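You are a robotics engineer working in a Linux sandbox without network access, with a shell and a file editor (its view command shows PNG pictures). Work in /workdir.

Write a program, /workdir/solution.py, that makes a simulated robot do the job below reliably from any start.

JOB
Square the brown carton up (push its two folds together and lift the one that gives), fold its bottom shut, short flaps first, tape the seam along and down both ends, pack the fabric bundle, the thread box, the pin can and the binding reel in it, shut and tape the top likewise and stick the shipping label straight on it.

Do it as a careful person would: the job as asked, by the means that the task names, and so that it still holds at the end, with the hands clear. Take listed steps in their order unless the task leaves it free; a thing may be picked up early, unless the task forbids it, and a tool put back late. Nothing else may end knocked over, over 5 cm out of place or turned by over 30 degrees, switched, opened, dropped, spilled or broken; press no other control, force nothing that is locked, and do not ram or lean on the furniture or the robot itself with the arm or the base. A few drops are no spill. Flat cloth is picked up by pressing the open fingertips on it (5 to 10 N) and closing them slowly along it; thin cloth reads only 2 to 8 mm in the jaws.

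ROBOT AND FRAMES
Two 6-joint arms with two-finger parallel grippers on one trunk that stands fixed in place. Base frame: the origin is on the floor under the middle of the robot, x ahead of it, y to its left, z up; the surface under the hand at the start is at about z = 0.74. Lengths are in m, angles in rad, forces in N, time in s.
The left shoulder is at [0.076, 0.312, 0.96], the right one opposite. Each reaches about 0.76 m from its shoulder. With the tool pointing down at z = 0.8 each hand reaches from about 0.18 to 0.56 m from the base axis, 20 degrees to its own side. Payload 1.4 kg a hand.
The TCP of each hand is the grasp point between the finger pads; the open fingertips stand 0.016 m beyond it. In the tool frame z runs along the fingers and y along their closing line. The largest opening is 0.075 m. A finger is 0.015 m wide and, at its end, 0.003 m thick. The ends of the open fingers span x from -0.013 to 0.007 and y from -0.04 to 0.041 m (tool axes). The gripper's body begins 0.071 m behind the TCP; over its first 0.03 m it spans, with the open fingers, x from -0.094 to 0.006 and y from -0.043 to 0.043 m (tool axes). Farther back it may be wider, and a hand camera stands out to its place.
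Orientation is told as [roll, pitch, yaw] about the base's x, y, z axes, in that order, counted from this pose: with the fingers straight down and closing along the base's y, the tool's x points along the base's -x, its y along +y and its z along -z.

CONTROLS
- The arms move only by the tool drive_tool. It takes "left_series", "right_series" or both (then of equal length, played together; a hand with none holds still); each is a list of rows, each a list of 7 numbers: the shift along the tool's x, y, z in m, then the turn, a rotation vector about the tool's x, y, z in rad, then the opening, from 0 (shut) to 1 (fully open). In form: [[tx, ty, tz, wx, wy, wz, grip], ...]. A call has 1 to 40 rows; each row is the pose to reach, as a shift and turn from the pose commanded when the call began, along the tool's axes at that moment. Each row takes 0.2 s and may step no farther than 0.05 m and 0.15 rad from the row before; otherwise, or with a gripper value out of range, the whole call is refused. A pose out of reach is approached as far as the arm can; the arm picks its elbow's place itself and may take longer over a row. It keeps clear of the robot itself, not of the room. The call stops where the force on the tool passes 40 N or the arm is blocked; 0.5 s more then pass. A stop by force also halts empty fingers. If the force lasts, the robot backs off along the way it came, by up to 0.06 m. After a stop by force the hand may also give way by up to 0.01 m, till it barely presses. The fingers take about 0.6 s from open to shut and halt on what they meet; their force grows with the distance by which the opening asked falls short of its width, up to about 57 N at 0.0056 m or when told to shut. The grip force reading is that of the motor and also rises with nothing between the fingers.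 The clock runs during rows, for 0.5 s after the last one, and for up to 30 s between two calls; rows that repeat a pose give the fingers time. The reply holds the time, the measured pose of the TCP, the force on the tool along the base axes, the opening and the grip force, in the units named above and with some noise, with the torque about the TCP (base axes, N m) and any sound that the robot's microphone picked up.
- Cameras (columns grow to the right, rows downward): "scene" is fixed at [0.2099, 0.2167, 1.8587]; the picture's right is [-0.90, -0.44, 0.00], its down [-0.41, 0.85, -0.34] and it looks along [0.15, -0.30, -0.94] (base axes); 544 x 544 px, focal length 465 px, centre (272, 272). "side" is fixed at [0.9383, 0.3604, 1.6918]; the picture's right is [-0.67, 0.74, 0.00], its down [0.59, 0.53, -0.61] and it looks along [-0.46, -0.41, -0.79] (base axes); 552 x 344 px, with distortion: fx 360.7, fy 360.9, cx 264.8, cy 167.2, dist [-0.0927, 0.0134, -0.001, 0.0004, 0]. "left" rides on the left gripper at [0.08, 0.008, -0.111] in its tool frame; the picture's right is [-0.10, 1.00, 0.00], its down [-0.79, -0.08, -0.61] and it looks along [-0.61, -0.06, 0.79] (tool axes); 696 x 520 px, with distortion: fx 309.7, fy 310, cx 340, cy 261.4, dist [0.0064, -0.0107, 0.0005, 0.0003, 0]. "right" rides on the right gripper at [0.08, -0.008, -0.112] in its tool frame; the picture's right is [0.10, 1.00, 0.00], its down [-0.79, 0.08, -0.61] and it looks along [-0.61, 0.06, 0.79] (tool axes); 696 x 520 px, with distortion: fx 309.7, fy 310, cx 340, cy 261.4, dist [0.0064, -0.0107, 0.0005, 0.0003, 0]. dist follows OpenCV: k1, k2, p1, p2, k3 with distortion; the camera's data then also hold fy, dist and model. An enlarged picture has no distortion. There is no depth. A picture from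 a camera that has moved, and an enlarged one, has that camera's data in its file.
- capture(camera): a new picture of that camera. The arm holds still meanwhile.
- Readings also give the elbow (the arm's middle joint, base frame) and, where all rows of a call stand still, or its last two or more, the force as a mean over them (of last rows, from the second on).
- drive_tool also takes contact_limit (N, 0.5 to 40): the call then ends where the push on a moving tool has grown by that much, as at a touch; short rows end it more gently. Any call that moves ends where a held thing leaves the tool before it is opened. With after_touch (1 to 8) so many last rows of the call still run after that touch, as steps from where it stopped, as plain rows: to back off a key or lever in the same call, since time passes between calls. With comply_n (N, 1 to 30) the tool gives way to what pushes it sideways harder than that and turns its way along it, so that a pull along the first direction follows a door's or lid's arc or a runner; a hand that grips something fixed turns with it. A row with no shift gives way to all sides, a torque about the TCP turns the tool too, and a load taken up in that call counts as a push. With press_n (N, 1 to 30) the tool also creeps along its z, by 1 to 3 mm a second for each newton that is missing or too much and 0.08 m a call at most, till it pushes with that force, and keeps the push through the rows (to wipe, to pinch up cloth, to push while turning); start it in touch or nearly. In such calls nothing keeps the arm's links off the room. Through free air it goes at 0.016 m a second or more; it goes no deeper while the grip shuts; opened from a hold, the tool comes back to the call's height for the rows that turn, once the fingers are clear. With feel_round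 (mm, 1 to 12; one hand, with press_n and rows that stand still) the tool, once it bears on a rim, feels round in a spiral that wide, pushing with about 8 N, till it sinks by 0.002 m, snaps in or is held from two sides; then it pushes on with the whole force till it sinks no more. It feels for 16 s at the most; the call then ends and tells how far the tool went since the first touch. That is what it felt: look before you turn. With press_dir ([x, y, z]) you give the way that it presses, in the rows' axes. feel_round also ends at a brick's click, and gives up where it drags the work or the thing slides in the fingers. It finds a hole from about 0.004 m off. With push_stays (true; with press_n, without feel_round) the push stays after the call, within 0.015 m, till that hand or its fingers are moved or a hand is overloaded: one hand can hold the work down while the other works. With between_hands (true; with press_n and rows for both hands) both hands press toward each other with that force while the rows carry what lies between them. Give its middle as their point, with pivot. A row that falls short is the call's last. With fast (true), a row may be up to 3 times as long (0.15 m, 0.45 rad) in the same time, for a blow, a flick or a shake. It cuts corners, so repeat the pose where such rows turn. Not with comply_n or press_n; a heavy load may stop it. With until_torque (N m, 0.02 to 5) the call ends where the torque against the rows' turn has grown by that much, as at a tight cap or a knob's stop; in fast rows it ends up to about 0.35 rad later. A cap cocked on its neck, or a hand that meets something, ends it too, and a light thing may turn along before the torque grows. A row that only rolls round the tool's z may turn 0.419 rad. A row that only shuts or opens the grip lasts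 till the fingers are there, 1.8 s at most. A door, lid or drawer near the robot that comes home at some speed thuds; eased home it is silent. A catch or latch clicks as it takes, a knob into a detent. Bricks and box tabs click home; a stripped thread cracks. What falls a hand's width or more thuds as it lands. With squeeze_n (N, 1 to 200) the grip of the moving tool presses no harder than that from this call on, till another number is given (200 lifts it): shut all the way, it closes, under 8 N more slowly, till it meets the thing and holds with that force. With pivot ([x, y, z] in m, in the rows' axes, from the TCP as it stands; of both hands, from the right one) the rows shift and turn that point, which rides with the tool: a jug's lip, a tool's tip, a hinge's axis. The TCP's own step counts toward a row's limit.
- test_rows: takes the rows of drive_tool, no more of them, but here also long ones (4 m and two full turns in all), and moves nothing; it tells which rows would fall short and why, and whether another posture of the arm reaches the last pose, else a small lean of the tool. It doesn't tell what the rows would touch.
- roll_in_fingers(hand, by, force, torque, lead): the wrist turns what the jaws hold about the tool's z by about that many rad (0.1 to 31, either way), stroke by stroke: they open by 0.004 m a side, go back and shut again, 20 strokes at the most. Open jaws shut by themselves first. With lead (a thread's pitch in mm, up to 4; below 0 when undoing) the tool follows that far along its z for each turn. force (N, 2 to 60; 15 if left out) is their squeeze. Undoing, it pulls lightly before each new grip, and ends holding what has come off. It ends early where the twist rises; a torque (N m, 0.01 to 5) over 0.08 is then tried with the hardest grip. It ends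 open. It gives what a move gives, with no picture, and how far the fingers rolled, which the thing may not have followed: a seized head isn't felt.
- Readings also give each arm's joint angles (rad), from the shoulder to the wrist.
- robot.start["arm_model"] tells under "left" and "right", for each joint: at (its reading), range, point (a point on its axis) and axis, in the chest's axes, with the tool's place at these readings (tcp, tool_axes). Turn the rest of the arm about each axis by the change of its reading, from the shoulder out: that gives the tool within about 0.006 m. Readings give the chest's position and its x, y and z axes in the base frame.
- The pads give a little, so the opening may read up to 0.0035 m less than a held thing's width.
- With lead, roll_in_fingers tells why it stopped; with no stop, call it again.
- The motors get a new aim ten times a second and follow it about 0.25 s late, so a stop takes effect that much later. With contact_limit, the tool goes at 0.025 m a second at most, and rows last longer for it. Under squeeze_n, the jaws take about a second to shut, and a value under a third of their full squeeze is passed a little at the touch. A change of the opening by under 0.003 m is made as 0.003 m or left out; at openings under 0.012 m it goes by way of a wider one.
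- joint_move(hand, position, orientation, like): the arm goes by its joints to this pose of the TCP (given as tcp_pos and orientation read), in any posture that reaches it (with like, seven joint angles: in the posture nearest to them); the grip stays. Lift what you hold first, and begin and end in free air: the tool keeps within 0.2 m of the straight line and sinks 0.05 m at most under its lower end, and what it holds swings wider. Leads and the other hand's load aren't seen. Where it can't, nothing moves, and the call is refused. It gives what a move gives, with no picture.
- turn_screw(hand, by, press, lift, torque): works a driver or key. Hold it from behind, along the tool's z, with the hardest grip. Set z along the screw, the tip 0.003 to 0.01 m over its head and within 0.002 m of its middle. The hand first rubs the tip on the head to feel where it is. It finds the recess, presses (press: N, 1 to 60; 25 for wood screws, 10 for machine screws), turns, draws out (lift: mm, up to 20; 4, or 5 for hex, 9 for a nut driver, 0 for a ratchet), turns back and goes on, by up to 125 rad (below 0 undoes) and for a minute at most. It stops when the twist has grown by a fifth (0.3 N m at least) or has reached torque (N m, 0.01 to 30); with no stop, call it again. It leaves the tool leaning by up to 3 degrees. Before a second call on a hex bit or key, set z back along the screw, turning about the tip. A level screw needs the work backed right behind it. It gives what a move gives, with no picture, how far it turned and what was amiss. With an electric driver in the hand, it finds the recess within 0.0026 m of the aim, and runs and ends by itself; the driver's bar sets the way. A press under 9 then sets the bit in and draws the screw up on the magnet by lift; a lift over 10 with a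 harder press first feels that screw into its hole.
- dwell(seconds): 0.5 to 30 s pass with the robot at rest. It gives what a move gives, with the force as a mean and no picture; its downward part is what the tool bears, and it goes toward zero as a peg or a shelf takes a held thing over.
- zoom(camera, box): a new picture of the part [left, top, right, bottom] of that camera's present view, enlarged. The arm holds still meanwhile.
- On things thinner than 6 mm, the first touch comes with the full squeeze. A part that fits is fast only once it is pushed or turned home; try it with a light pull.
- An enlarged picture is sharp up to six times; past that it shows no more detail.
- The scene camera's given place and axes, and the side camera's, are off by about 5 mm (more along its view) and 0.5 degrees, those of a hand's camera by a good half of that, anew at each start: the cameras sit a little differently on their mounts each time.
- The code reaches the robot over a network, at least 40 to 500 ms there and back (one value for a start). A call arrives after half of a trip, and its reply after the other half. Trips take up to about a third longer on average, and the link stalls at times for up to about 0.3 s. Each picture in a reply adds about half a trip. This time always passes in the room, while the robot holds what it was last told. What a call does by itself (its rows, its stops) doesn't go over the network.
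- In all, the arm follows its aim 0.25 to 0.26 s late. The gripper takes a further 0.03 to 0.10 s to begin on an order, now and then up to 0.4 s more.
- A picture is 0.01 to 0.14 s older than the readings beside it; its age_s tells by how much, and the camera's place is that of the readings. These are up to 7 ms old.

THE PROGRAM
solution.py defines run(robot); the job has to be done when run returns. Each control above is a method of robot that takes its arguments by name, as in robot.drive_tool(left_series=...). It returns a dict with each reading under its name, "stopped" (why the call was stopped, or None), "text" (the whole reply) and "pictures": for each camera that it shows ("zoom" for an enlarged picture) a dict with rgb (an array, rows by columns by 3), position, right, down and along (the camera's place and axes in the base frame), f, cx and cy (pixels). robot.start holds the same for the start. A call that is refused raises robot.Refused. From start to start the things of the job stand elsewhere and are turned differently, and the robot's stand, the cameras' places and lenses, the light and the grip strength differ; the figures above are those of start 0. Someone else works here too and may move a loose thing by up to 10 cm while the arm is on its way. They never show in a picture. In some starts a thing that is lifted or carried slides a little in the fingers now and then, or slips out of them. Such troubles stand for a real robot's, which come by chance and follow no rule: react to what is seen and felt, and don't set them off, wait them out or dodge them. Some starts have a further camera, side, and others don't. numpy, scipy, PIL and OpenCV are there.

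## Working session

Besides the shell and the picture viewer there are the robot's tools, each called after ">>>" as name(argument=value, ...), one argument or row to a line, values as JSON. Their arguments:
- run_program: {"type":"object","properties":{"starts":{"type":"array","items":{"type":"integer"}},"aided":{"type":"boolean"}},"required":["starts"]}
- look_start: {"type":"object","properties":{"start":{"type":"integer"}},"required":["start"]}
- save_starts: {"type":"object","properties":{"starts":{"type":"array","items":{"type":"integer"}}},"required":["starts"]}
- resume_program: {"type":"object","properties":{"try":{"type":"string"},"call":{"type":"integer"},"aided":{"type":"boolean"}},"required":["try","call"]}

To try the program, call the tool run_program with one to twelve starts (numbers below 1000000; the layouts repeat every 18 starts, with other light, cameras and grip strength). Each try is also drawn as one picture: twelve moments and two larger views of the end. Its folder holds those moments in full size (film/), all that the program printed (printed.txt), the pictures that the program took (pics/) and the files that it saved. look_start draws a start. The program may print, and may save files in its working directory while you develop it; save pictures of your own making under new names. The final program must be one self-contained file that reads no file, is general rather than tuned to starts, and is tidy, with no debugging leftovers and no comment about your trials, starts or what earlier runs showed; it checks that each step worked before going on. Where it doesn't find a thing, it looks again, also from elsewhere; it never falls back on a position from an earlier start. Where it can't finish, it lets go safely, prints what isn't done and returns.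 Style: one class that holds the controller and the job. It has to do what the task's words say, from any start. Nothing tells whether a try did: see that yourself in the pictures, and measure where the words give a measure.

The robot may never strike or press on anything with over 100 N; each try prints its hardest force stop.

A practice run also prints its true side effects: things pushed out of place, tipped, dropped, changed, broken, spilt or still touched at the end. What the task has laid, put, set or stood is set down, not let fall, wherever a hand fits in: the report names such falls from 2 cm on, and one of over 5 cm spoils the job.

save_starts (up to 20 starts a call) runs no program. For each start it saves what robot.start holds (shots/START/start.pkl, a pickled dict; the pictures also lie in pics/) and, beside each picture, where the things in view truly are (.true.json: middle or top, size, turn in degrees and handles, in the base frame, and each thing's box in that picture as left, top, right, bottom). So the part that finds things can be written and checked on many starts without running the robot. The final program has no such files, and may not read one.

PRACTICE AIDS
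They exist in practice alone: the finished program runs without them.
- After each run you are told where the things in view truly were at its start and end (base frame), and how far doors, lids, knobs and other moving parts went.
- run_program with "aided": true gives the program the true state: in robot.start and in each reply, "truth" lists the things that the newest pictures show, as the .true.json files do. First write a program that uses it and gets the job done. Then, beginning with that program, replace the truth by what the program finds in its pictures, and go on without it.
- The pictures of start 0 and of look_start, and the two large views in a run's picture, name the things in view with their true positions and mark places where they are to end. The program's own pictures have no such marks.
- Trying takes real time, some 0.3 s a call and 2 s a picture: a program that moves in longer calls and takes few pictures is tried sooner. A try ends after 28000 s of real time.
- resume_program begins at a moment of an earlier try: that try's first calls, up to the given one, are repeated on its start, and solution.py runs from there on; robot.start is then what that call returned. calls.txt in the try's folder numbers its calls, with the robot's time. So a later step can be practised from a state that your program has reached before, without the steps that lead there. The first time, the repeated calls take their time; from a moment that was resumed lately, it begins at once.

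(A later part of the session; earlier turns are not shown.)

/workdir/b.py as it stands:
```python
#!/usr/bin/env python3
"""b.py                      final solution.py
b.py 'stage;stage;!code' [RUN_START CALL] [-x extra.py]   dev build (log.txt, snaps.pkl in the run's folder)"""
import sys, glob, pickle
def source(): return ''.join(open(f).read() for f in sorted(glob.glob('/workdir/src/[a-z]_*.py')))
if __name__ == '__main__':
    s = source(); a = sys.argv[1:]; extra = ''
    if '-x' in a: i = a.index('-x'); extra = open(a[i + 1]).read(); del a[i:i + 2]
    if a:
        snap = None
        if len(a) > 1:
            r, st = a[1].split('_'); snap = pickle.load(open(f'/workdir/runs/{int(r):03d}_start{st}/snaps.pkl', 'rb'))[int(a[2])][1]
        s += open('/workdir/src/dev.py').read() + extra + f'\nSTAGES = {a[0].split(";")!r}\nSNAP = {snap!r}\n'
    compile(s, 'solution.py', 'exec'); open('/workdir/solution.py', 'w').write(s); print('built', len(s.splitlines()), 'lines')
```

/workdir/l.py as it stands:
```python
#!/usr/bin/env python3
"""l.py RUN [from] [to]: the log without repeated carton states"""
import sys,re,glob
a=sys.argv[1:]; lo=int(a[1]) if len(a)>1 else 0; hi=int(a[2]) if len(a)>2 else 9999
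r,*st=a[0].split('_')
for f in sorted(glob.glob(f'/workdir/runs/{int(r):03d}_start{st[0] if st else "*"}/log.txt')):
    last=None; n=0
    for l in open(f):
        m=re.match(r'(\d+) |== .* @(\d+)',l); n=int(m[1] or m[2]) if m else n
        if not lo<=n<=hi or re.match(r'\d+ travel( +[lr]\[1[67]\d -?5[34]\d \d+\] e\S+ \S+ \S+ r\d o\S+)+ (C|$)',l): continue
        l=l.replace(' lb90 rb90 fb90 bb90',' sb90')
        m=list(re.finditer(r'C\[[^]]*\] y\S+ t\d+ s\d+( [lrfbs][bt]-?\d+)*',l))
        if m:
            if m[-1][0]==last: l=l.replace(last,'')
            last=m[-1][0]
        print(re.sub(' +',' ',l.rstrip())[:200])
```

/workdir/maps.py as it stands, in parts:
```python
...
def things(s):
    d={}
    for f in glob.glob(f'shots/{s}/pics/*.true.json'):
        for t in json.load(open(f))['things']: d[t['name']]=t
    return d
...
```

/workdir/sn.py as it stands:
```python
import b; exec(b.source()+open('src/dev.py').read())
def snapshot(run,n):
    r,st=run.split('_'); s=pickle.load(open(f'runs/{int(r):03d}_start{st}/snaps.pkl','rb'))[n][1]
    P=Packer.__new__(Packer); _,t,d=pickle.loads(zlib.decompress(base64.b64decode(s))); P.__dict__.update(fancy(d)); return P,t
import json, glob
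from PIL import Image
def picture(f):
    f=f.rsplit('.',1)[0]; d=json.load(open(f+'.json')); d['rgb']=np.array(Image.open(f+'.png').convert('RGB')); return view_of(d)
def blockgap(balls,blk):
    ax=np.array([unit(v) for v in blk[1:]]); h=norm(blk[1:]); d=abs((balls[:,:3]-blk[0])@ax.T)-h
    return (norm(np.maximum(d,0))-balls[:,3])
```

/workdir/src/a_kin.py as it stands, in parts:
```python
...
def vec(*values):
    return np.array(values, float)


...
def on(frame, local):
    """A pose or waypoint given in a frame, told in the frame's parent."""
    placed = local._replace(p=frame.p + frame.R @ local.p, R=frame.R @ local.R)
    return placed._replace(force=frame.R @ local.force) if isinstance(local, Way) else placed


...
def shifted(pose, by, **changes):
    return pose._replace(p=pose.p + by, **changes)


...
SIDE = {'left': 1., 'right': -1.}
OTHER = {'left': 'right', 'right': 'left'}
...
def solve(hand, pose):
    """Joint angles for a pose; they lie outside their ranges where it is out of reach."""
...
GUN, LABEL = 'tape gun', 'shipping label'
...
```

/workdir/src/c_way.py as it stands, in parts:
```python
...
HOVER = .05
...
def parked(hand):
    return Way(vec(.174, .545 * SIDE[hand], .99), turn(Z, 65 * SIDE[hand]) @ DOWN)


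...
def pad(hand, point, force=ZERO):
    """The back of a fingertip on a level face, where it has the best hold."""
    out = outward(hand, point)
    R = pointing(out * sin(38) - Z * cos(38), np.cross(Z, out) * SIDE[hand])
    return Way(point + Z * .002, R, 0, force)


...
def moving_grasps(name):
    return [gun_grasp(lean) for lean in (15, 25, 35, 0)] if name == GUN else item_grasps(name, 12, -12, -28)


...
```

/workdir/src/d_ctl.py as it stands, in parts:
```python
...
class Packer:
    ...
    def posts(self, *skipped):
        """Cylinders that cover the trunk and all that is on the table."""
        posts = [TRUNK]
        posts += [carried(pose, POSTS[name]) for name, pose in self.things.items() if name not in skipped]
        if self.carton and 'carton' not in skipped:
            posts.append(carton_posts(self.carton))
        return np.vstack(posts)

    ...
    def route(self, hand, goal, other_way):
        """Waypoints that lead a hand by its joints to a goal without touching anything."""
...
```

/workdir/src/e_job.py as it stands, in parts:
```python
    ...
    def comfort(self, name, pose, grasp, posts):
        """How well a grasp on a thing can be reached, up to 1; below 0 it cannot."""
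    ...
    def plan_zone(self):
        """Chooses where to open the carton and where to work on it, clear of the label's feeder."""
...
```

```bash
cd /workdir; ./l.py 77_2 55 91 | cut -c1-150; echo; ./l.py 77_7 92 103 | cut -c1-150;  ./l.py 77_7 188 212 | cut -c1-150
```

```text
== make_room @57
61 SEEN fabric bundle [476 306] y105 true [476 303 756] y105.0 t0
61 SEEN thread box [567 280] y75 true [567 275 755] y-106.0 t0
61 SEEN pin can [444 -227] y90 true [441 -234 753] y-104.0 t0
61 SEEN binding reel [413 -351] y0 true [410 -359 757] y-60.0 t0
61 SEEN tape gun [665 -255] y12 true [658 -268 769] y12.0 t0
 ZONE flat [480 -10] bench [455 -20] edge [0.392 0.07 ]
 SPOT tape gun [480 -440] -110 4s
62 SEEN fabric bundle [476 306] y105 true [476 303 756] y105.0 t0
 SPOT fabric bundle [500 400] 90 1s
63 travel l[471 304 808] e[-5 0 1] r0 o75.0 C[511 8 746] y15 t0 s2
64 like 0.90 [-2 18 0]
65 pick l[474 322 761] e[0 0 4] r0 o74.8
66 grip l[478 322 760] e[4 -1 3] r1 o0.0
FAILED RuntimeError('the jaws have missed the fabric bundle')
67 let_go l[479 321 760] e[1 -1 1] r1 o15.0
68 let_go l[474 332 816] e[1 -2 -2] r0 o15.0
70 SEEN C[512 13 746] y15.6 s2.0 up(0, 0, 0, 0) fit 0.86 true 0s
== make_room @70
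74 SEEN fabric bundle [493 392] y104 true [493 390 756] y104.0 t0
74 SEEN thread box [567 280] y75 true [567 275 755] y-106.0 t0
74 SEEN pin can [444 -227] y90 true [441 -234 753] y-104.0 t0
74 SEEN binding reel [413 -351] y0 true [410 -359 757] y-60.0 t0
74 SEEN tape gun [665 -255] y12 true [658 -268 769] y12.0 t0
 ZONE flat [480 -10] bench [455 -20] edge [0.392 0.07 ]
 SPOT tape gun [480 -440] -110 4s
75 SEEN pin can [444 -227] y90 true [441 -234 753] y-104.0 t0
 SPOT pin can [600 -380] -120 1s
76 travel r[444 -229 802] e[0 0 2] r0 o75.0
77 like 0.84 [-2 -6 0]
78 pick r[440 -237 751] e[-2 -2 1] r0 o75.0
79 grip r[440 -237 750] e[-2 -2 0] r0 o50.6
80 pick r[440 -237 797] e[-2 -2 -3] r1 o50.6
81 travel r[598 -376 795] e[-4 1 -5] r1 o50.6
82 put r[603 -377 753] e[1 -1 3] r0 o50.6
83 put r[603 -377 753] e[1 -1 3] r0 o50.6
84 grip r[603 -377 752] e[1 -1 3] r0 o74.6
85 put r[600 -374 793] e[-2 2 -6] r1 o74.6
87 SEEN pin can [603 -380] y90 true [600 -389 753] y46.0 t0
88 SEEN tape gun [665 -256] y12 true [658 -268 769] y12.0 t0
 SPOT tape gun [480 -440] -110 3s
89 travel r[576 -289 776] e[-28 -2 -28] r6 o61.6
90 like 0.56 [16 14 0]
FAILED RuntimeError('a pose is out of reach of the right hand')
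91 let_go r[570 -291 766] e[-6 -2 -10] r1 o75.0

92 travel r[447 -335 951] e[2 2 0] r0 o75.0 C[477 192 746] y12 t0 s2
93 SEEN binding reel [482 -419] y0 true [497 -417 757] y-37.0 t0
95 SEEN tape gun [657 -67] y22 true [662 -72 769] y22.0 t0
 SPOT tape gun [580 -420] 60 3s
96 travel r[607 -104 807] e[2 3 3] r1 o60.0
97 like 0.52 [-10 -6 0]
98 pick r[596 -112 756] e[1 1 1] r0 o60.0
99 grip r[595 -114 752] e[0 -1 -2] r0 o21.8
100 pick r[616 -107 835] e[22 6 31] r6 o0.0 stopped in row 6 (right hand): the held thing left the tool; the commanded pose is now the measured one st
FAILED RuntimeError('a move was stopped: stopped in row 6 (right hand): the held thing left the tool; the commanded pose is now the measured one')
101 let_go r[635 -101 918] e[19 6 33] r7 o0.0
102 travel r[616 -104 832] e[22 10 29] r6 o0.0
103 let_go r[616 -103 834] e[0 0 2] r0 o15.2
188 crease_long_flap l[391 34 944] e[-4 -1 -2] r1 o2.6 C[471 -22 863] y18 t90 s89 lb87 rb86 fb45 bb34 bt5
189 carry_by_flap l[372 -6 946] e[-3 0 0] r1 o2.6 C[472 -16 863] y51 t90 s89 lb87 rb86 fb44 bb34 bt5
190 grip l[370 -6 944] e[-5 1 -2] r1 o22.6 C[473 -16 862] y51 t90 s89 lb87 rb86 fb41 bb34 bt5
191 release_long_flap l[334 39 955] e[-4 0 -3] r1 o22.6 C[473 -16 862] y51 t90 s89 lb87 rb86 fb41 bb34
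193 SEEN C[463 -15 862] y51.4 s90.0 up(40, 85, 40, 85) fit 0.81 true 0s
== tape @193
194 SEEN tape gun None true [608 -380 769] y59.0 t0
198 SEEN tape gun None true [608 -380 769] y59.0 t0
199 travel r[494 -471 947] e[-1 0 -1] r0 o75.0
200 SEEN tape gun [591 -377] y60 true [608 -380 769] y59.0 t0
202 travel r[585 -428 803] e[3 0 0] r1 o59.0
203 like 0.72 [2 -2 0]
204 pick r[584 -428 754] e[0 2 0] r0 o59.0
205 grip r[583 -428 750] e[-1 2 -3] r0 o21.8
206 pick r[584 -426 798] e[0 3 -5] r1 o21.8
207 travel l[423 9 979] e[-5 -4 -2] r1 o74.4 C[473 -16 862] y51 t90 s89 lb87 rb86 fb41 bb35
208 hold_seam l[406 6 897] e[-22 -7 -12] r5 o74.6 C[485 2 862] y47 t90 s90 lb94 rb86 fb41 bb40
FAILED RuntimeError('the long flaps do not lie level')
209 let_go r[584 -423 842] e[0 3 -7] r1 o21.8
210 let_go l[408 -2 909] e[2 -8 12] r3 o74.4 C[483 0 862] y47 t90 s90 lb95 rb86 fb41 bb40
211 let_go l[375 33 939] e[-4 0 -4] r1 o74.4 C[474 6 862] y45 t90 s90 lb86 rb86 fb40 bb40
212 travel r[585 -428 804] e[1 1 3] r0 o21.8
```

```bash
cd /workdir && ./l.py 77_7 183 187 | cut -c1-150; echo; ./l.py 77_9 90 108 | cut -c1-170;  ./l.py 77_9 166 193 | grep -v "pick\|like\|tape gun" | cut -c1-150; echo; ./l.py 77_15 136 157 | cut -c1-150; grep -h CAL runs/077*/log.txt | cut -c1-250
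```

```text
183 travel l[375 112 972] e[-4 1 -6] r1 o45.6 C[452 -26 862] y-8 t90 s92 lb88 rb84 bb40
184 pinch_long_flap l[368 54 956] e[-4 0 -5] r1 o45.6
185 grip l[368 53 956] e[-4 -1 -5] r1 o2.6 C[450 -26 862] y-7 t90 s92 lb88 rb84 bb39
186 carry_by_flap l[351 23 956] e[-6 0 -5] r1 o2.6 C[460 -21 863] y17 t90 s92 lb88 rb84 bb39
187 crease_long_flap l[407 41 917] e[-5 1 4] r2 o2.6 C[471 -21 863] y17 t90 s90 lb89 rb89 fb81 bb34 bt5

90 drag l[480 -2 781] e[0 -2 -2] r0 o0.0 r[481 -242 783] e[1 -2 1] r0 o0.0 C[488 -111 746] y1 t0 s2
91 travel l[322 530 968] e[148 -15 -22] r50 o0.0 r[175 -547 998] e[1 -2 8] r2 o0.0
93 SEEN C[483 -113 746] y1.0 s2.0 up(0, 0, 0, 0) fit 0.83 true 0s
94 travel l[476 80 779] e[-3 -1 1] r0 o38.1 r[487 -300 781] e[1 2 1] r1 o0.0
95 open_carton l[476 79 742] e[-3 -1 19] r1 o37.8 r[486 -300 740] e[0 2 15] r1 o0.0
96 push l[485 56 755] e[5 -6 12] r2 o38.1 r[486 -299 741] e[0 1 1] r1 o0.0 C[489 -114 746] y1 t0 s2
97 push l[482 19 769] e[2 -43 26] r9 o38.1 r[486 -294 741] e[0 5 1] r1 o0.0 C[489 -113 746] y1 t0 s2
FAILED RuntimeError('the fingers are not on the folds')
98 let_go r[486 -289 742] e[-1 5 2] r1 o15.4 C[490 -75 746] y0 t0 s2
99 let_go r[479 -293 797] e[-1 3 -3] r1 o15.4
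100 let_go l[484 18 771] e[2 -1 2] r1 o52.9
101 let_go l[479 40 824] e[-1 1 -2] r0 o52.9
103 SEEN C[484 -77 746] y-0.0 s2.0 up(0, 0, 0, 0) fit 0.82 true 0s
== open_carton @103
104 SEEN C[484 -77 746] y-0.0 s2.0 up(0, 0, 0, 0) fit 0.82 true 0s
105 travel l[485 43 782] e[1 -1 -1] r0 o0.0 r[481 -198 783] e[-2 -1 1] r0 o0.0
106 drag l[483 3 753] e[3 3 1] r0 o0.0 r[481 -235 754] e[1 5 2] r1 o0.0 C[490 -109 746] y1 t0 s2
107 drag l[480 0 782] e[0 0 -1] r0 o0.0 r[476 -241 779] e[-4 -1 -3] r1 o0.0 C[488 -110 746] y1 t0 s2
108 travel l[321 532 971] e[147 -13 -19] r50 o0.0 r[175 -546 1000] e[1 -1 10] r2 o0.0
166 crease_long_flap l[415 13 917] e[4 3 4] r4 o2.5 C[477 -44 864] y19 t90 s90 lb89 rb89 fb80 bb24 bt3
167 crease_long_flap l[397 5 944] e[2 1 -2] r1 o2.5 C[472 -46 863] y19 t90 s89 lb88 rb86 fb45 bb24 bt3
168 carry_by_flap l[375 -35 947] e[0 1 1] r0 o2.5 C[466 -47 862] y52 t90 s89 lb88 rb86 fb45 bb24 bt3
169 grip l[374 -35 945] e[-1 1 0] r0 o22.4 C[466 -47 862] y52 t90 s89 lb87 rb86 fb40 bb24 bt3
170 release_long_flap l[336 10 958] e[-2 1 1] r0 o22.4 C[466 -47 862] y52 t90 s89 lb87 rb86 fb40 bb24
172 SEEN C[462 -50 862] y51.4 s90.0 up(40, 85, 40, 85) fit 0.78 true 0s
== tape @172
174 travel r[403 -547 801] e[-2 3 -2] r0 o59.9
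177 grip r[399 -554 753] e[0 -3 -1] r1 o21.8
179 travel l[424 -19 977] e[-3 2 -3] r0 o75.0
180 hold_seam l[415 -27 904] e[-12 -5 -5] r4 o75.0 C[483 -25 862] y50 t90 s89 lb94 rb86 fb43 bb32
181 travel r[577 -147 854] e[-4 -2 -1] r1 o21.8 C[483 -26 862] y50 t90 s89 lb94 rb86 fb43 bb32
182 hub [-5.7 -0. 4.6]
183 roll r[547 -120 849] e[-6 3 -6] r2 o21.8 C[480 -23 862] y50 t90 s92 lb94 rb89 fb44 bb32 ROLLER [-2 -111 -56]
184 roll r[548 -120 893] e[-1 -2 -8] r1 o21.8 ROLLER [-3 -118 -12]
185 roll r[526 -100 918] e[-23 17 -1] r4 o21.8 ROLLER [-1 -88 13]
186 roll r[509 -93 904] e[35 -37 -17] r8 o21.8 C[481 -26 862] y50 t90 s91 lb95 rb110 fb44 bb32 ROLLER [-7 -70 -1]
187 end_tape l[423 -17 944] e[0 -1 -1] r1 o75.0 C[461 -6 862] y48 t90 s88 lb94 rb108 fb48 bb32
188 end_tape l[430 21 947] e[-19 -19 12] r7 o6.7 C[473 29 863] y36 t91 s89 lb87 rb108 fb45 bb32
189 end_tape l[432 23 932] e[-16 -18 23] r6 o7.3 C[478 31 862] y35 t90 s90 lb86 rb109 fb46 bb34
190 roll r[430 -64 912] e[39 -74 -9] r20 o21.8 C[453 34 866] y27 t90 s90 lb86 rb172 fb45 bb35
191 roll r[417 -55 917] e[27 -65 -4] r23 o21.8 C[443 38 870] y25 t90 s90 lb86 rb172 fb45 bb36 ft3 ROLLER [-34 25 11]
192 roll r[414 -59 918] e[49 -90 10] r27 o21.8 C[436 35 872] y24 t93 s90 lb87 rb166 fb44 bb35 stopped in row 4 (left hand): the force on the tool pass
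FAILED RuntimeError('a move was stopped: stopped in row 4 (left hand): the force on the tool passed its limit at 44 N (the readings are from after the
193 let_go r[375 17 1090] e[6 -4 -21] r5 o21.8 C[420 27 876] y25 t100 s88 lb89 rb123 fb44 bb32

136 travel l[423 31 958] e[0 0 2] r0 o0.9 r[436 -234 957] e[0 -1 0] r0 o1.1 C[455 -103 862] y3 t90 s86
137 fold_short_flaps l[422 -27 947] e[-1 0 -3] r0 o0.8 r[436 -179 949] e[-1 -4 -1] r1 o0.8 C[456 -102 862] y3 t90 s86 lb36 rb30
138 fold_short_flaps l[423 -28 864] e[0 11 2] r2 o0.8 r[435 -172 864] e[-2 -9 2] r1 o0.9 C[455 -100 862] y3 t90 s88 lb144 rb147
139 fold_short_flaps l[421 -13 955] e[-2 2 -6] r1 o0.9 r[437 -187 959] e[0 -1 -1] r0 o1.1 C[455 -101 862] y3 t90 s88 lb75 rb77
141 SEEN C[452 -99 862] y2.8 s90.0 up(0, 71.0, 0, 71.0) fit 0.73 true 0s
== fold_far_flap @141
142 travel r[425 -100 975] e[2 0 0] r0 o74.5
143 fold_far_flap r[421 -99 884] e[-3 1 -3] r1 o74.5 C[455 -101 862] y3 t90 s88 lb104 rb113
144 travel l[521 24 990] e[1 1 2] r0 o45.4
145 pinch_long_flap l[528 -24 952] e[-2 1 1] r0 o45.4
146 grip l[527 -25 950] e[-2 0 0] r1 o2.7 C[463 -100 862] y2 t90 s88 lb103 rb113 bb8
147 fold_far_flap l[501 -18 937] e[11 8 4] r5 o3.2 C[472 -95 864] y5 t89 s88 lb110 rb122 fb-3 bb48 ft-3
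148 fold_far_flap r[411 -114 973] e[-13 6 -32] r7 o74.5 C[493 -126 934] y5 t76 s88 lb84 rb91 bb41
150 carry_by_flap l[510 -41 980] e[4 -6 48] r9 o2.7 C[524 -127 878] y-10 t40 s90 lb76 rb80 bb13
151 crease_long_flap l[488 -37 903] e[-9 -3 -9] r2 o2.9 C[568 -128 822] y-10 t0 s89 lb73 rb76 bb-6
152 crease_long_flap l[516 -37 948] e[5 -2 9] r4 o2.7 C[575 -125 834] y-8 t9 s90 lb73 rb76 bb-31
153 grip l[513 -36 942] e[2 0 4] r1 o22.6 C[578 -123 843] y-9 t12 s88 lb73 rb76 bb-6
154 release_long_flap l[490 13 963] e[0 -1 -1] r0 o22.6 C[566 -96 822] y-17 t0 s88 lb73 rb75 bb-3
157 SEEN C[595 -103 862] y-17.9 s90.0 up(0, 85, 40, 85) fit 0.63 true 0s
157 SEEN C[595 -103 862] y-17.9 s90.0 up(0, 85, 40, 85) fit 0.63 true 0s
== fold_near_flap @157
FAILED RuntimeError('a pose is out of reach of the left hand')
  CAL [-1.  -0.   1.2  2.   0.   3.2][3 -1 -1 -1 0 0] [-0.5 -0.1  1.  -1.1 -0.5 -0.2][-6 2 4 -1 1 -1] [-0.001 -0.     0.016  0.001  0.008 -0.01 ] 2s
  CAL [-1.3 -1.1  1.4  1.8 -0.  -3.4][6 -5 -4 -1 -2 2] [-0.3 -0.2  0.2 -2.2 -0.6 -0.4][-9 3 2 -2 1 2] [-0.002  0.001  0.006 -0.003 -0.013 -0.001] 2s
  CAL [ 0.  -0.3  1.4  1.1  0.5 -2.6][2 -3 4 -1 -2 0] [-0.1  1.5 -1.1  2.9  1.  -3.2][-4 3 2 -1 1 -3] [ 0.001 -0.001  0.004  0.003 -0.005 -0.005] 2s
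  CAL [-0.9 -1.1  2.5 -1.1 -2.1 -4.5][-1 -4 3 -3 -1 -1] [-0.5 -0.7  1.4  0.6  0.6 -3. ][0 3 0 -3 1 0] [-0.    -0.     0.01  -0.005 -0.001  0.008] 2s
```

```bash
cd /workdir && export OMP_NUM_THREADS=1; ./l.py 77_9 148 160 | cut -c1-130; grep -h "^91 \|^92 " runs/077_start9/log.txt | cut -c1-300; grep -h "^89 " runs/077_start2/log.txt| cut -c1-300; sed -n 151,190p src/a_kin.py; python3 - <<'E'
exec(open('sn.py').read())
P,t=snapshot('77_2',70); P.plan_zone()
for g in moving_grasps(GUN):
    w=on(P.things[GUN],g); print(round(P.comfort(GUN,P.things[GUN],g,P.posts(GUN)),2),solve('right',w).round(2),solve('right',shifted(w,Z*HOVER)).round(2))
P,t=snapshot('77_9',103)
P.way['left']=pad('left',vec(.48,0,.78)); P.way['right']=pad('right',vec(.48,-.24,.78))
for h in SIDE:
  print(h,solve(h,P.way[h]).round(2),[solve(h,w).round(2) for w in P.route(h,parked(h),parked(OTHER[h]))])
E
grep -h " travel " runs/077*/log.txt | grep " r[5-9] o\| r[1-9][0-9] o" | cut -c1-110
```

```text
148 fold_far_flap r[419 -43 887] e[-3 2 -1] r0 o75.0 C[454 -44 862] y4 t90 s88 lb102 rb109
149 travel l[525 79 988] e[4 2 1] r0 o45.4
150 pinch_long_flap l[527 29 950] e[-1 -1 -1] r0 o45.4
151 grip l[525 29 945] e[-3 -1 -5] r1 o2.5 C[460 -42 862] y2 t90 s89 lb102 rb110 bb8
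152 fold_far_flap l[500 35 935] e[10 7 3] r5 o3.1 C[465 -38 864] y5 t89 s89 lb110 rb118 bb48 ft-3
153 fold_far_flap r[401 -64 963] e[-21 1 -42] r10 o75.0 C[474 -66 934] y5 t85 s88 lb97 rb107 bb49
155 carry_by_flap l[511 8 973] e[5 -7 41] r7 o2.5 C[486 -68 885] y-8 t64 s90 lb86 rb85 bb35
156 crease_long_flap l[507 15 950] e[11 -1 38] r8 o2.8 C[493 -64 885] y-5 t65 s92 lb89 rb87 bb66 lt3 ft10
157 crease_long_flap l[522 9 974] e[12 -5 36] r8 o2.5 C[492 -68 882] y-8 t67 s92 lb89 rb87 bb29 lt3 ft10
158 grip l[516 11 959] e[5 -3 20] r3 o22.7 C[494 -58 863] y15 t89 s91 lb87 rb83 bb30 ft10
159 release_long_flap l[490 63 963] e[0 -1 -2] r0 o22.7 C[484 -49 862] y19 t90 s91 lb87 rb83 bb30 ft10
91 travel  l[322 530 968] e[148 -15 -22] r50 o0.0 r[175 -547 998] e[1 -2 8] r2 o0.0 C[488 -111 746] y1 t0 s2  
92 travel  l[176 547 989] e[2 2 -1] r0 o0.0 r[174 -544 988] e[0 1 -2] r1 o0.0 C[488 -111 746] y1 t0 s2  
89 travel  r[576 -289 776] e[-28 -2 -28] r6 o61.6 C[511 8 746] y15 t0 s2  

def truly(hand, q, error):
    """The fingertips' pose at these readings, given the errors of the joints, the base and the tool."""
    pose = forward(hand, q + error[:6])
    return shifted(pose, error[6:9] + pose.R @ error[9:12])


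def solve(hand, pose):
    """Joint angles for a pose; they lie outside their ranges where it is out of reach."""
    side = SIDE[hand]
    wrist = pose.p - pose.R @ WRIST_TO_TIP - base(hand)
    yaw = np.arctan2(wrist[1], wrist[0])
    R = rotation(Z * -yaw) @ pose.R
    swerve, pitch = np.arcsin(np.clip(R[1, 2], -1, 1)), np.arctan2(-R[2, 2], R[0, 2])
    rest = (rotation(Y * pitch) @ rotation(Z * swerve)).T @ R @ FLANGE.T
    out = np.hypot(wrist[0], wrist[1]) - .02 - WRIST_LINK * np.cos(pitch)
    up = wrist[2] + WRIST_LINK * np.sin(pitch)
    bend = np.arccos(np.clip((out ** 2 + up ** 2 - UPPER_ARM ** 2 - FOREARM ** 2)
                             / (2 * UPPER_ARM * FOREARM), -1, 1))
    lift = np.arctan2(out, up) - np.arctan2(FOREARM * np.sin(bend), UPPER_ARM + FOREARM * np.cos(bend))
    elbow = bend + FOREARM_BEND
    return vec(-side * yaw, lift, elbow, pitch - lift - elbow + np.pi / 2,
               side * swerve + np.pi / 2, -side * np.arctan2(rest[2, 1], rest[1, 1]))


def margin(hand, *poses):
    """How far (rad) the joints stay from their limits in all of these poses."""
    q = np.array([solve(hand, pose) for pose in poses])
    return min((q - LOWEST).min(), (HIGHEST - q).min())


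def eased(hand, way):
    """The waypoint with the tool leant outward, and rolled, as far as the arm's reach asks for."""
    for lean in range(0, 60, 2):
        leant = way._replace(R=turn(np.cross(outward(hand, way.p), Z), lean) @ way.R)
        roll = solve(hand, leant)[5]
        leant = leant._replace(R=leant.R @ rotation(Z * SIDE[hand] * (roll - np.clip(roll, -1.95, 1.95))))
        if margin(hand, leant) > .06:
            return leant
    return way
1 [ 0.02  1.25  0.69  0.95  1.52 -0.18] [ 0.02  1.23  0.52  1.13  1.52 -0.18]
1 [ 0.01  1.02  1.17  0.53  1.49 -0.18] [ 0.01  0.95  1.1   0.67  1.49 -0.18]
1 [-0.    0.9   1.47  0.17  1.45 -0.17] [-0.    0.8   1.43  0.31  1.45 -0.17]
-inf [ 0.04  1.48  0.24  1.42  1.57 -0.17] [ 0.04  1.4   0.24  1.51  1.57 -0.17]
left [ 0.73  0.68  1.94 -0.13  1.64 -1.49] [array([ 0.73,  0.58,  1.91, -0.  ,  1.64, -1.49]), array([-1.14,  0.06,  1.49,  1.46,  1.57, -0.  ]), array([-1.14,  0.16,  1.54,  1.43,  1.57, -0.  ])]
right [ 0.28  0.45  2.37 -0.34  1.66 -1.46] [array([-1.14,  0.06,  1.49,  1.46,  1.57, -0.  ]), array([-1.14,  0.16,  1.54,  1.43,  1.57, -0.  ])]
103 travel  l[359 501 948] e[185 -44 -42] r64 o0.0 r[175 -545 990] e[1 0 0] r0 o0.0 C[444 -102 746] y2 t0 s2  
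89 travel  r[576 -289 776] e[-28 -2 -28] r6 o61.6 C[511 8 746] y15 t0 s2  
100 travel  r[578 -288 777] e[-26 -1 -27] r6 o60.0 C[511 8 746] y15 t0 s2  
111 travel  r[576 -284 773] e[-28 3 -31] r7 o58.8 C[511 8 746] y15 t0 s2  
102 travel  r[616 -104 832] e[22 10 29] r6 o0.0 C[477 192 746] y12 t0 s2  
91 travel  l[322 530 968] e[148 -15 -22] r50 o0.0 r[175 -547 998] e[1 -2 8] r2 o0.0 C[488 -111 746] y1 t0 s2  
108 travel  l[321 532 971] e[147 -13 -19] r50 o0.0 r[175 -546 1000] e[1 -1 10] r2 o0.0 C[488 -110 746] y1 t0 s
196 travel  r[362 -473 923] e[-51 66 120] r13 o21.8 C[401 39 862] y25 t90 s88 lb88 rb102 fb36 bb29 
202 travel  l[231 513 900] e[57 -32 -90] r23 o18.5 r[200 -549 1013] e[26 -4 23] r4 o59.9 C[401 39 862] y25 t90
224 travel  l[346 49 1077] e[-34 -30 97] r25 o75.0 C[401 39 862] y25 t90 s88 lb88 rb102 fb36 bb29 
234 travel  l[232 508 890] e[58 -37 -100] r24 o75.0 r[173 -546 989] e[-1 -1 -1] r0 o59.9 C[372 32 862] y35 t90
242 travel  l[303 42 1077] e[-39 -24 97] r25 o75.0 C[372 32 862] y35 t90 s88 lb88 rb102 fb32 bb29 
255 travel  l[231 507 892] e[57 -38 -98] r24 o75.0 r[174 -547 988] e[0 -2 -2] r0 o59.9 C[318 52 862] y60 t90 s
263 travel  l[242 60 1061] e[-32 -12 80] r24 o75.0 C[318 52 862] y60 t90 s89 lb86 rb102 fb31 bb29 
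281 travel  l[233 509 891] e[59 -36 -99] r25 o75.0 r[172 -542 989] e[-2 3 -1] r1 o59.9 C[311 22 862] y42 t90 s
282 travel  l[251 190 928] e[30 -12 17] r14 o75.0 C[311 22 862] y42 t90 s88 lb88 rb102 fb40 bb29 left hand out
285 travel  l[209 542 930] e[35 -3 -60] r14 o75.0 C[311 22 862] y42 t90 s88 lb88 rb102 fb40 bb29 
```

```bash
cd /workdir && wc -l src/*.py
```

```text
  334 src/a_kin.py
  336 src/b_vis.py
  178 src/c_way.py
  388 src/d_ctl.py
  112 src/dev.py
  508 src/e_job.py
    4 src/z_run.py
 1860 total
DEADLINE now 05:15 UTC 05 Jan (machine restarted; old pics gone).
Runs 046/047 (e22.py, lib1 Gun class): tape pays out ('heard: rip' in reply text) when roller is pressed on end wall with 5.5 N (not with 2.8 N), on top with ~3 N down. Pay-out tension tiny (<1 N). Roller soft: .17 N/mm, z and m coupled; roller touches wall at u=.110, top at z=+.018 (read).
Run 048 (e22.py): tape from wall (6 N) over the edge to u=.017 holds both flaps at 90 after left lifts. 048_start5@121 (log 48 last) = half taped, left lifted.
Run 049: tape is laid only where roller presses >=~3 N (short gaps get filled); 'heard: snap' when roller is ~.12 from last stuck point. Last wall needs left brace on far flap: only has clearance at psi -40..-45 (tip u=0,m=.055, z=-Z+.35rad-.4tang, J6 roll -100). geo.gun_spheres/gun_pose.
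PLAN: short flaps+hold at psi -85; far pinch carries to -62; near pinch carries to -42; tape; two-fingertip press rotates to -90; two 90deg two-hand squeeze turns on end walls (tools sweep forward->down).
Runs 050-053 (e24/e25): two-fingertip top rotation slips (gets half). Two-hand squeeze on end walls (SQ, cone 35deg, 7 N) lifts fine but carton slips every time between sweep ph=30 and 35 (cause unknown). 050_start5@147 (log 50 idx 10) = hands beside carton (pose U, half taped, yaw -74), gun lying at (.54,-.35) touches right hand if carton x>.5.
Runs 054/055: KEY: finger EDGE/END on the carton has ~zero friction when tool points down >17deg; finger OUTER FACE (y_tool along wall normal, cone 60) grips at any pitch.
Runs 056/057: outer-face squeeze (cone 47..65, roll 45..90) grips but is a free PIVOT and creeps when swept -> no sweep. Turn over = stage 1 off-centre pivot lift (contact 50 mm toward robot, +15 mm), stage 2 pinch as in stand-up (e29).
Run 058 (e29.py) TURN OVER WORKS (pivot lift x=.44 z .88->.945, down to (.515,.862); then right pinch of upper top flap; final Ra(92) at x=.53 unreachable -> keep x<=.48 or more tilt).
Run 059: top taped fully with fz=-6 ff, gam 0->55, unbraced carton stays put. Blade crossing the FREE span (gam 24) does NOT cut -> probably needs blade contact on the wall.
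Run 060 (cal.py, cal2.py; runs/060_start{9,3,7}/cal.pkl): read error = CONSTANT JOINT OFFSETS (sd ~ .7,1.2,1.2,2,1.7,3 deg) + cam mount (3 mm, 5 along view, .3 deg); residual 1.5 mm/.16deg. Silhouette edge fit of flat carton works -> calibrate at start with hand cams + scene cam, then work in TRUE coords.
Joint friction lag (rad): .005,.013,.011,.008,.008,.008 -> feed forward. Packing: x_tool along carton length, camera over own short flap, tilt ~10 (tip toward camera), grip top 12 mm, m=+-.033.
REAL PROGRAM being written in src/a_kin.py, src/b_vis.py, src/c_ctl.py, src/d_job.py (+ src/dev.py harness); build with b.py.
CTX6: b.py 'stage;stage;!code' [RUN_START CALL] [-x extra.py] = dev build (src/dev.py writes log.txt + snaps.pkl into the run folder; snapshots at each stage start, keyed by call no.); b.py alone = final. dr.py 'stages' [starts] [-v] = dry run (Q=-q quiet; cache /tmp/mapN.pkl).
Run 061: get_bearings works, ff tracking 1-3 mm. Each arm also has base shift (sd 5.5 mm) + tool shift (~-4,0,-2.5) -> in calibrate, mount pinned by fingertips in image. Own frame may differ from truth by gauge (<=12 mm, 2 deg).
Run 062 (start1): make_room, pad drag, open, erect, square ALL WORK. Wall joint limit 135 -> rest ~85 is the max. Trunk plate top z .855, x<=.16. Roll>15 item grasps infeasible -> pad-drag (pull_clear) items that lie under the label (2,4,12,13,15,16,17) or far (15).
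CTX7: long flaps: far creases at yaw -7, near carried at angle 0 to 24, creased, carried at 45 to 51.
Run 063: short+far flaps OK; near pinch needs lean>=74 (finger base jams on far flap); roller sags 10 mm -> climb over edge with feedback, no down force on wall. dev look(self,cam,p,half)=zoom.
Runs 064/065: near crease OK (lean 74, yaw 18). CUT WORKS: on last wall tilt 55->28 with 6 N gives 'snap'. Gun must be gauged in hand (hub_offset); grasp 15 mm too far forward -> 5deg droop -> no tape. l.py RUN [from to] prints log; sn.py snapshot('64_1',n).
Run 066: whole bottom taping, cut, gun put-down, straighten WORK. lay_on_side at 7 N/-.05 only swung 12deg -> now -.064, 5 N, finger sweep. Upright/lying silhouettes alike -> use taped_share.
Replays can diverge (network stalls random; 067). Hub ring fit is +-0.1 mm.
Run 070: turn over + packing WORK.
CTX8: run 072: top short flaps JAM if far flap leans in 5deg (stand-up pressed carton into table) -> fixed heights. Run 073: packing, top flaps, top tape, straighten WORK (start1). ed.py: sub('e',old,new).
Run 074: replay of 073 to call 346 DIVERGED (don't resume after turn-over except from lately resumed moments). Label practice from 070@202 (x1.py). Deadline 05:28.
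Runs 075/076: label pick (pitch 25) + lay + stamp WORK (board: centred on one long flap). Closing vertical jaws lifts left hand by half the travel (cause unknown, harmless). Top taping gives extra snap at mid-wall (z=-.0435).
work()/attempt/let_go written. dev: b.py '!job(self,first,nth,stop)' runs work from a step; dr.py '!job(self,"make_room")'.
```

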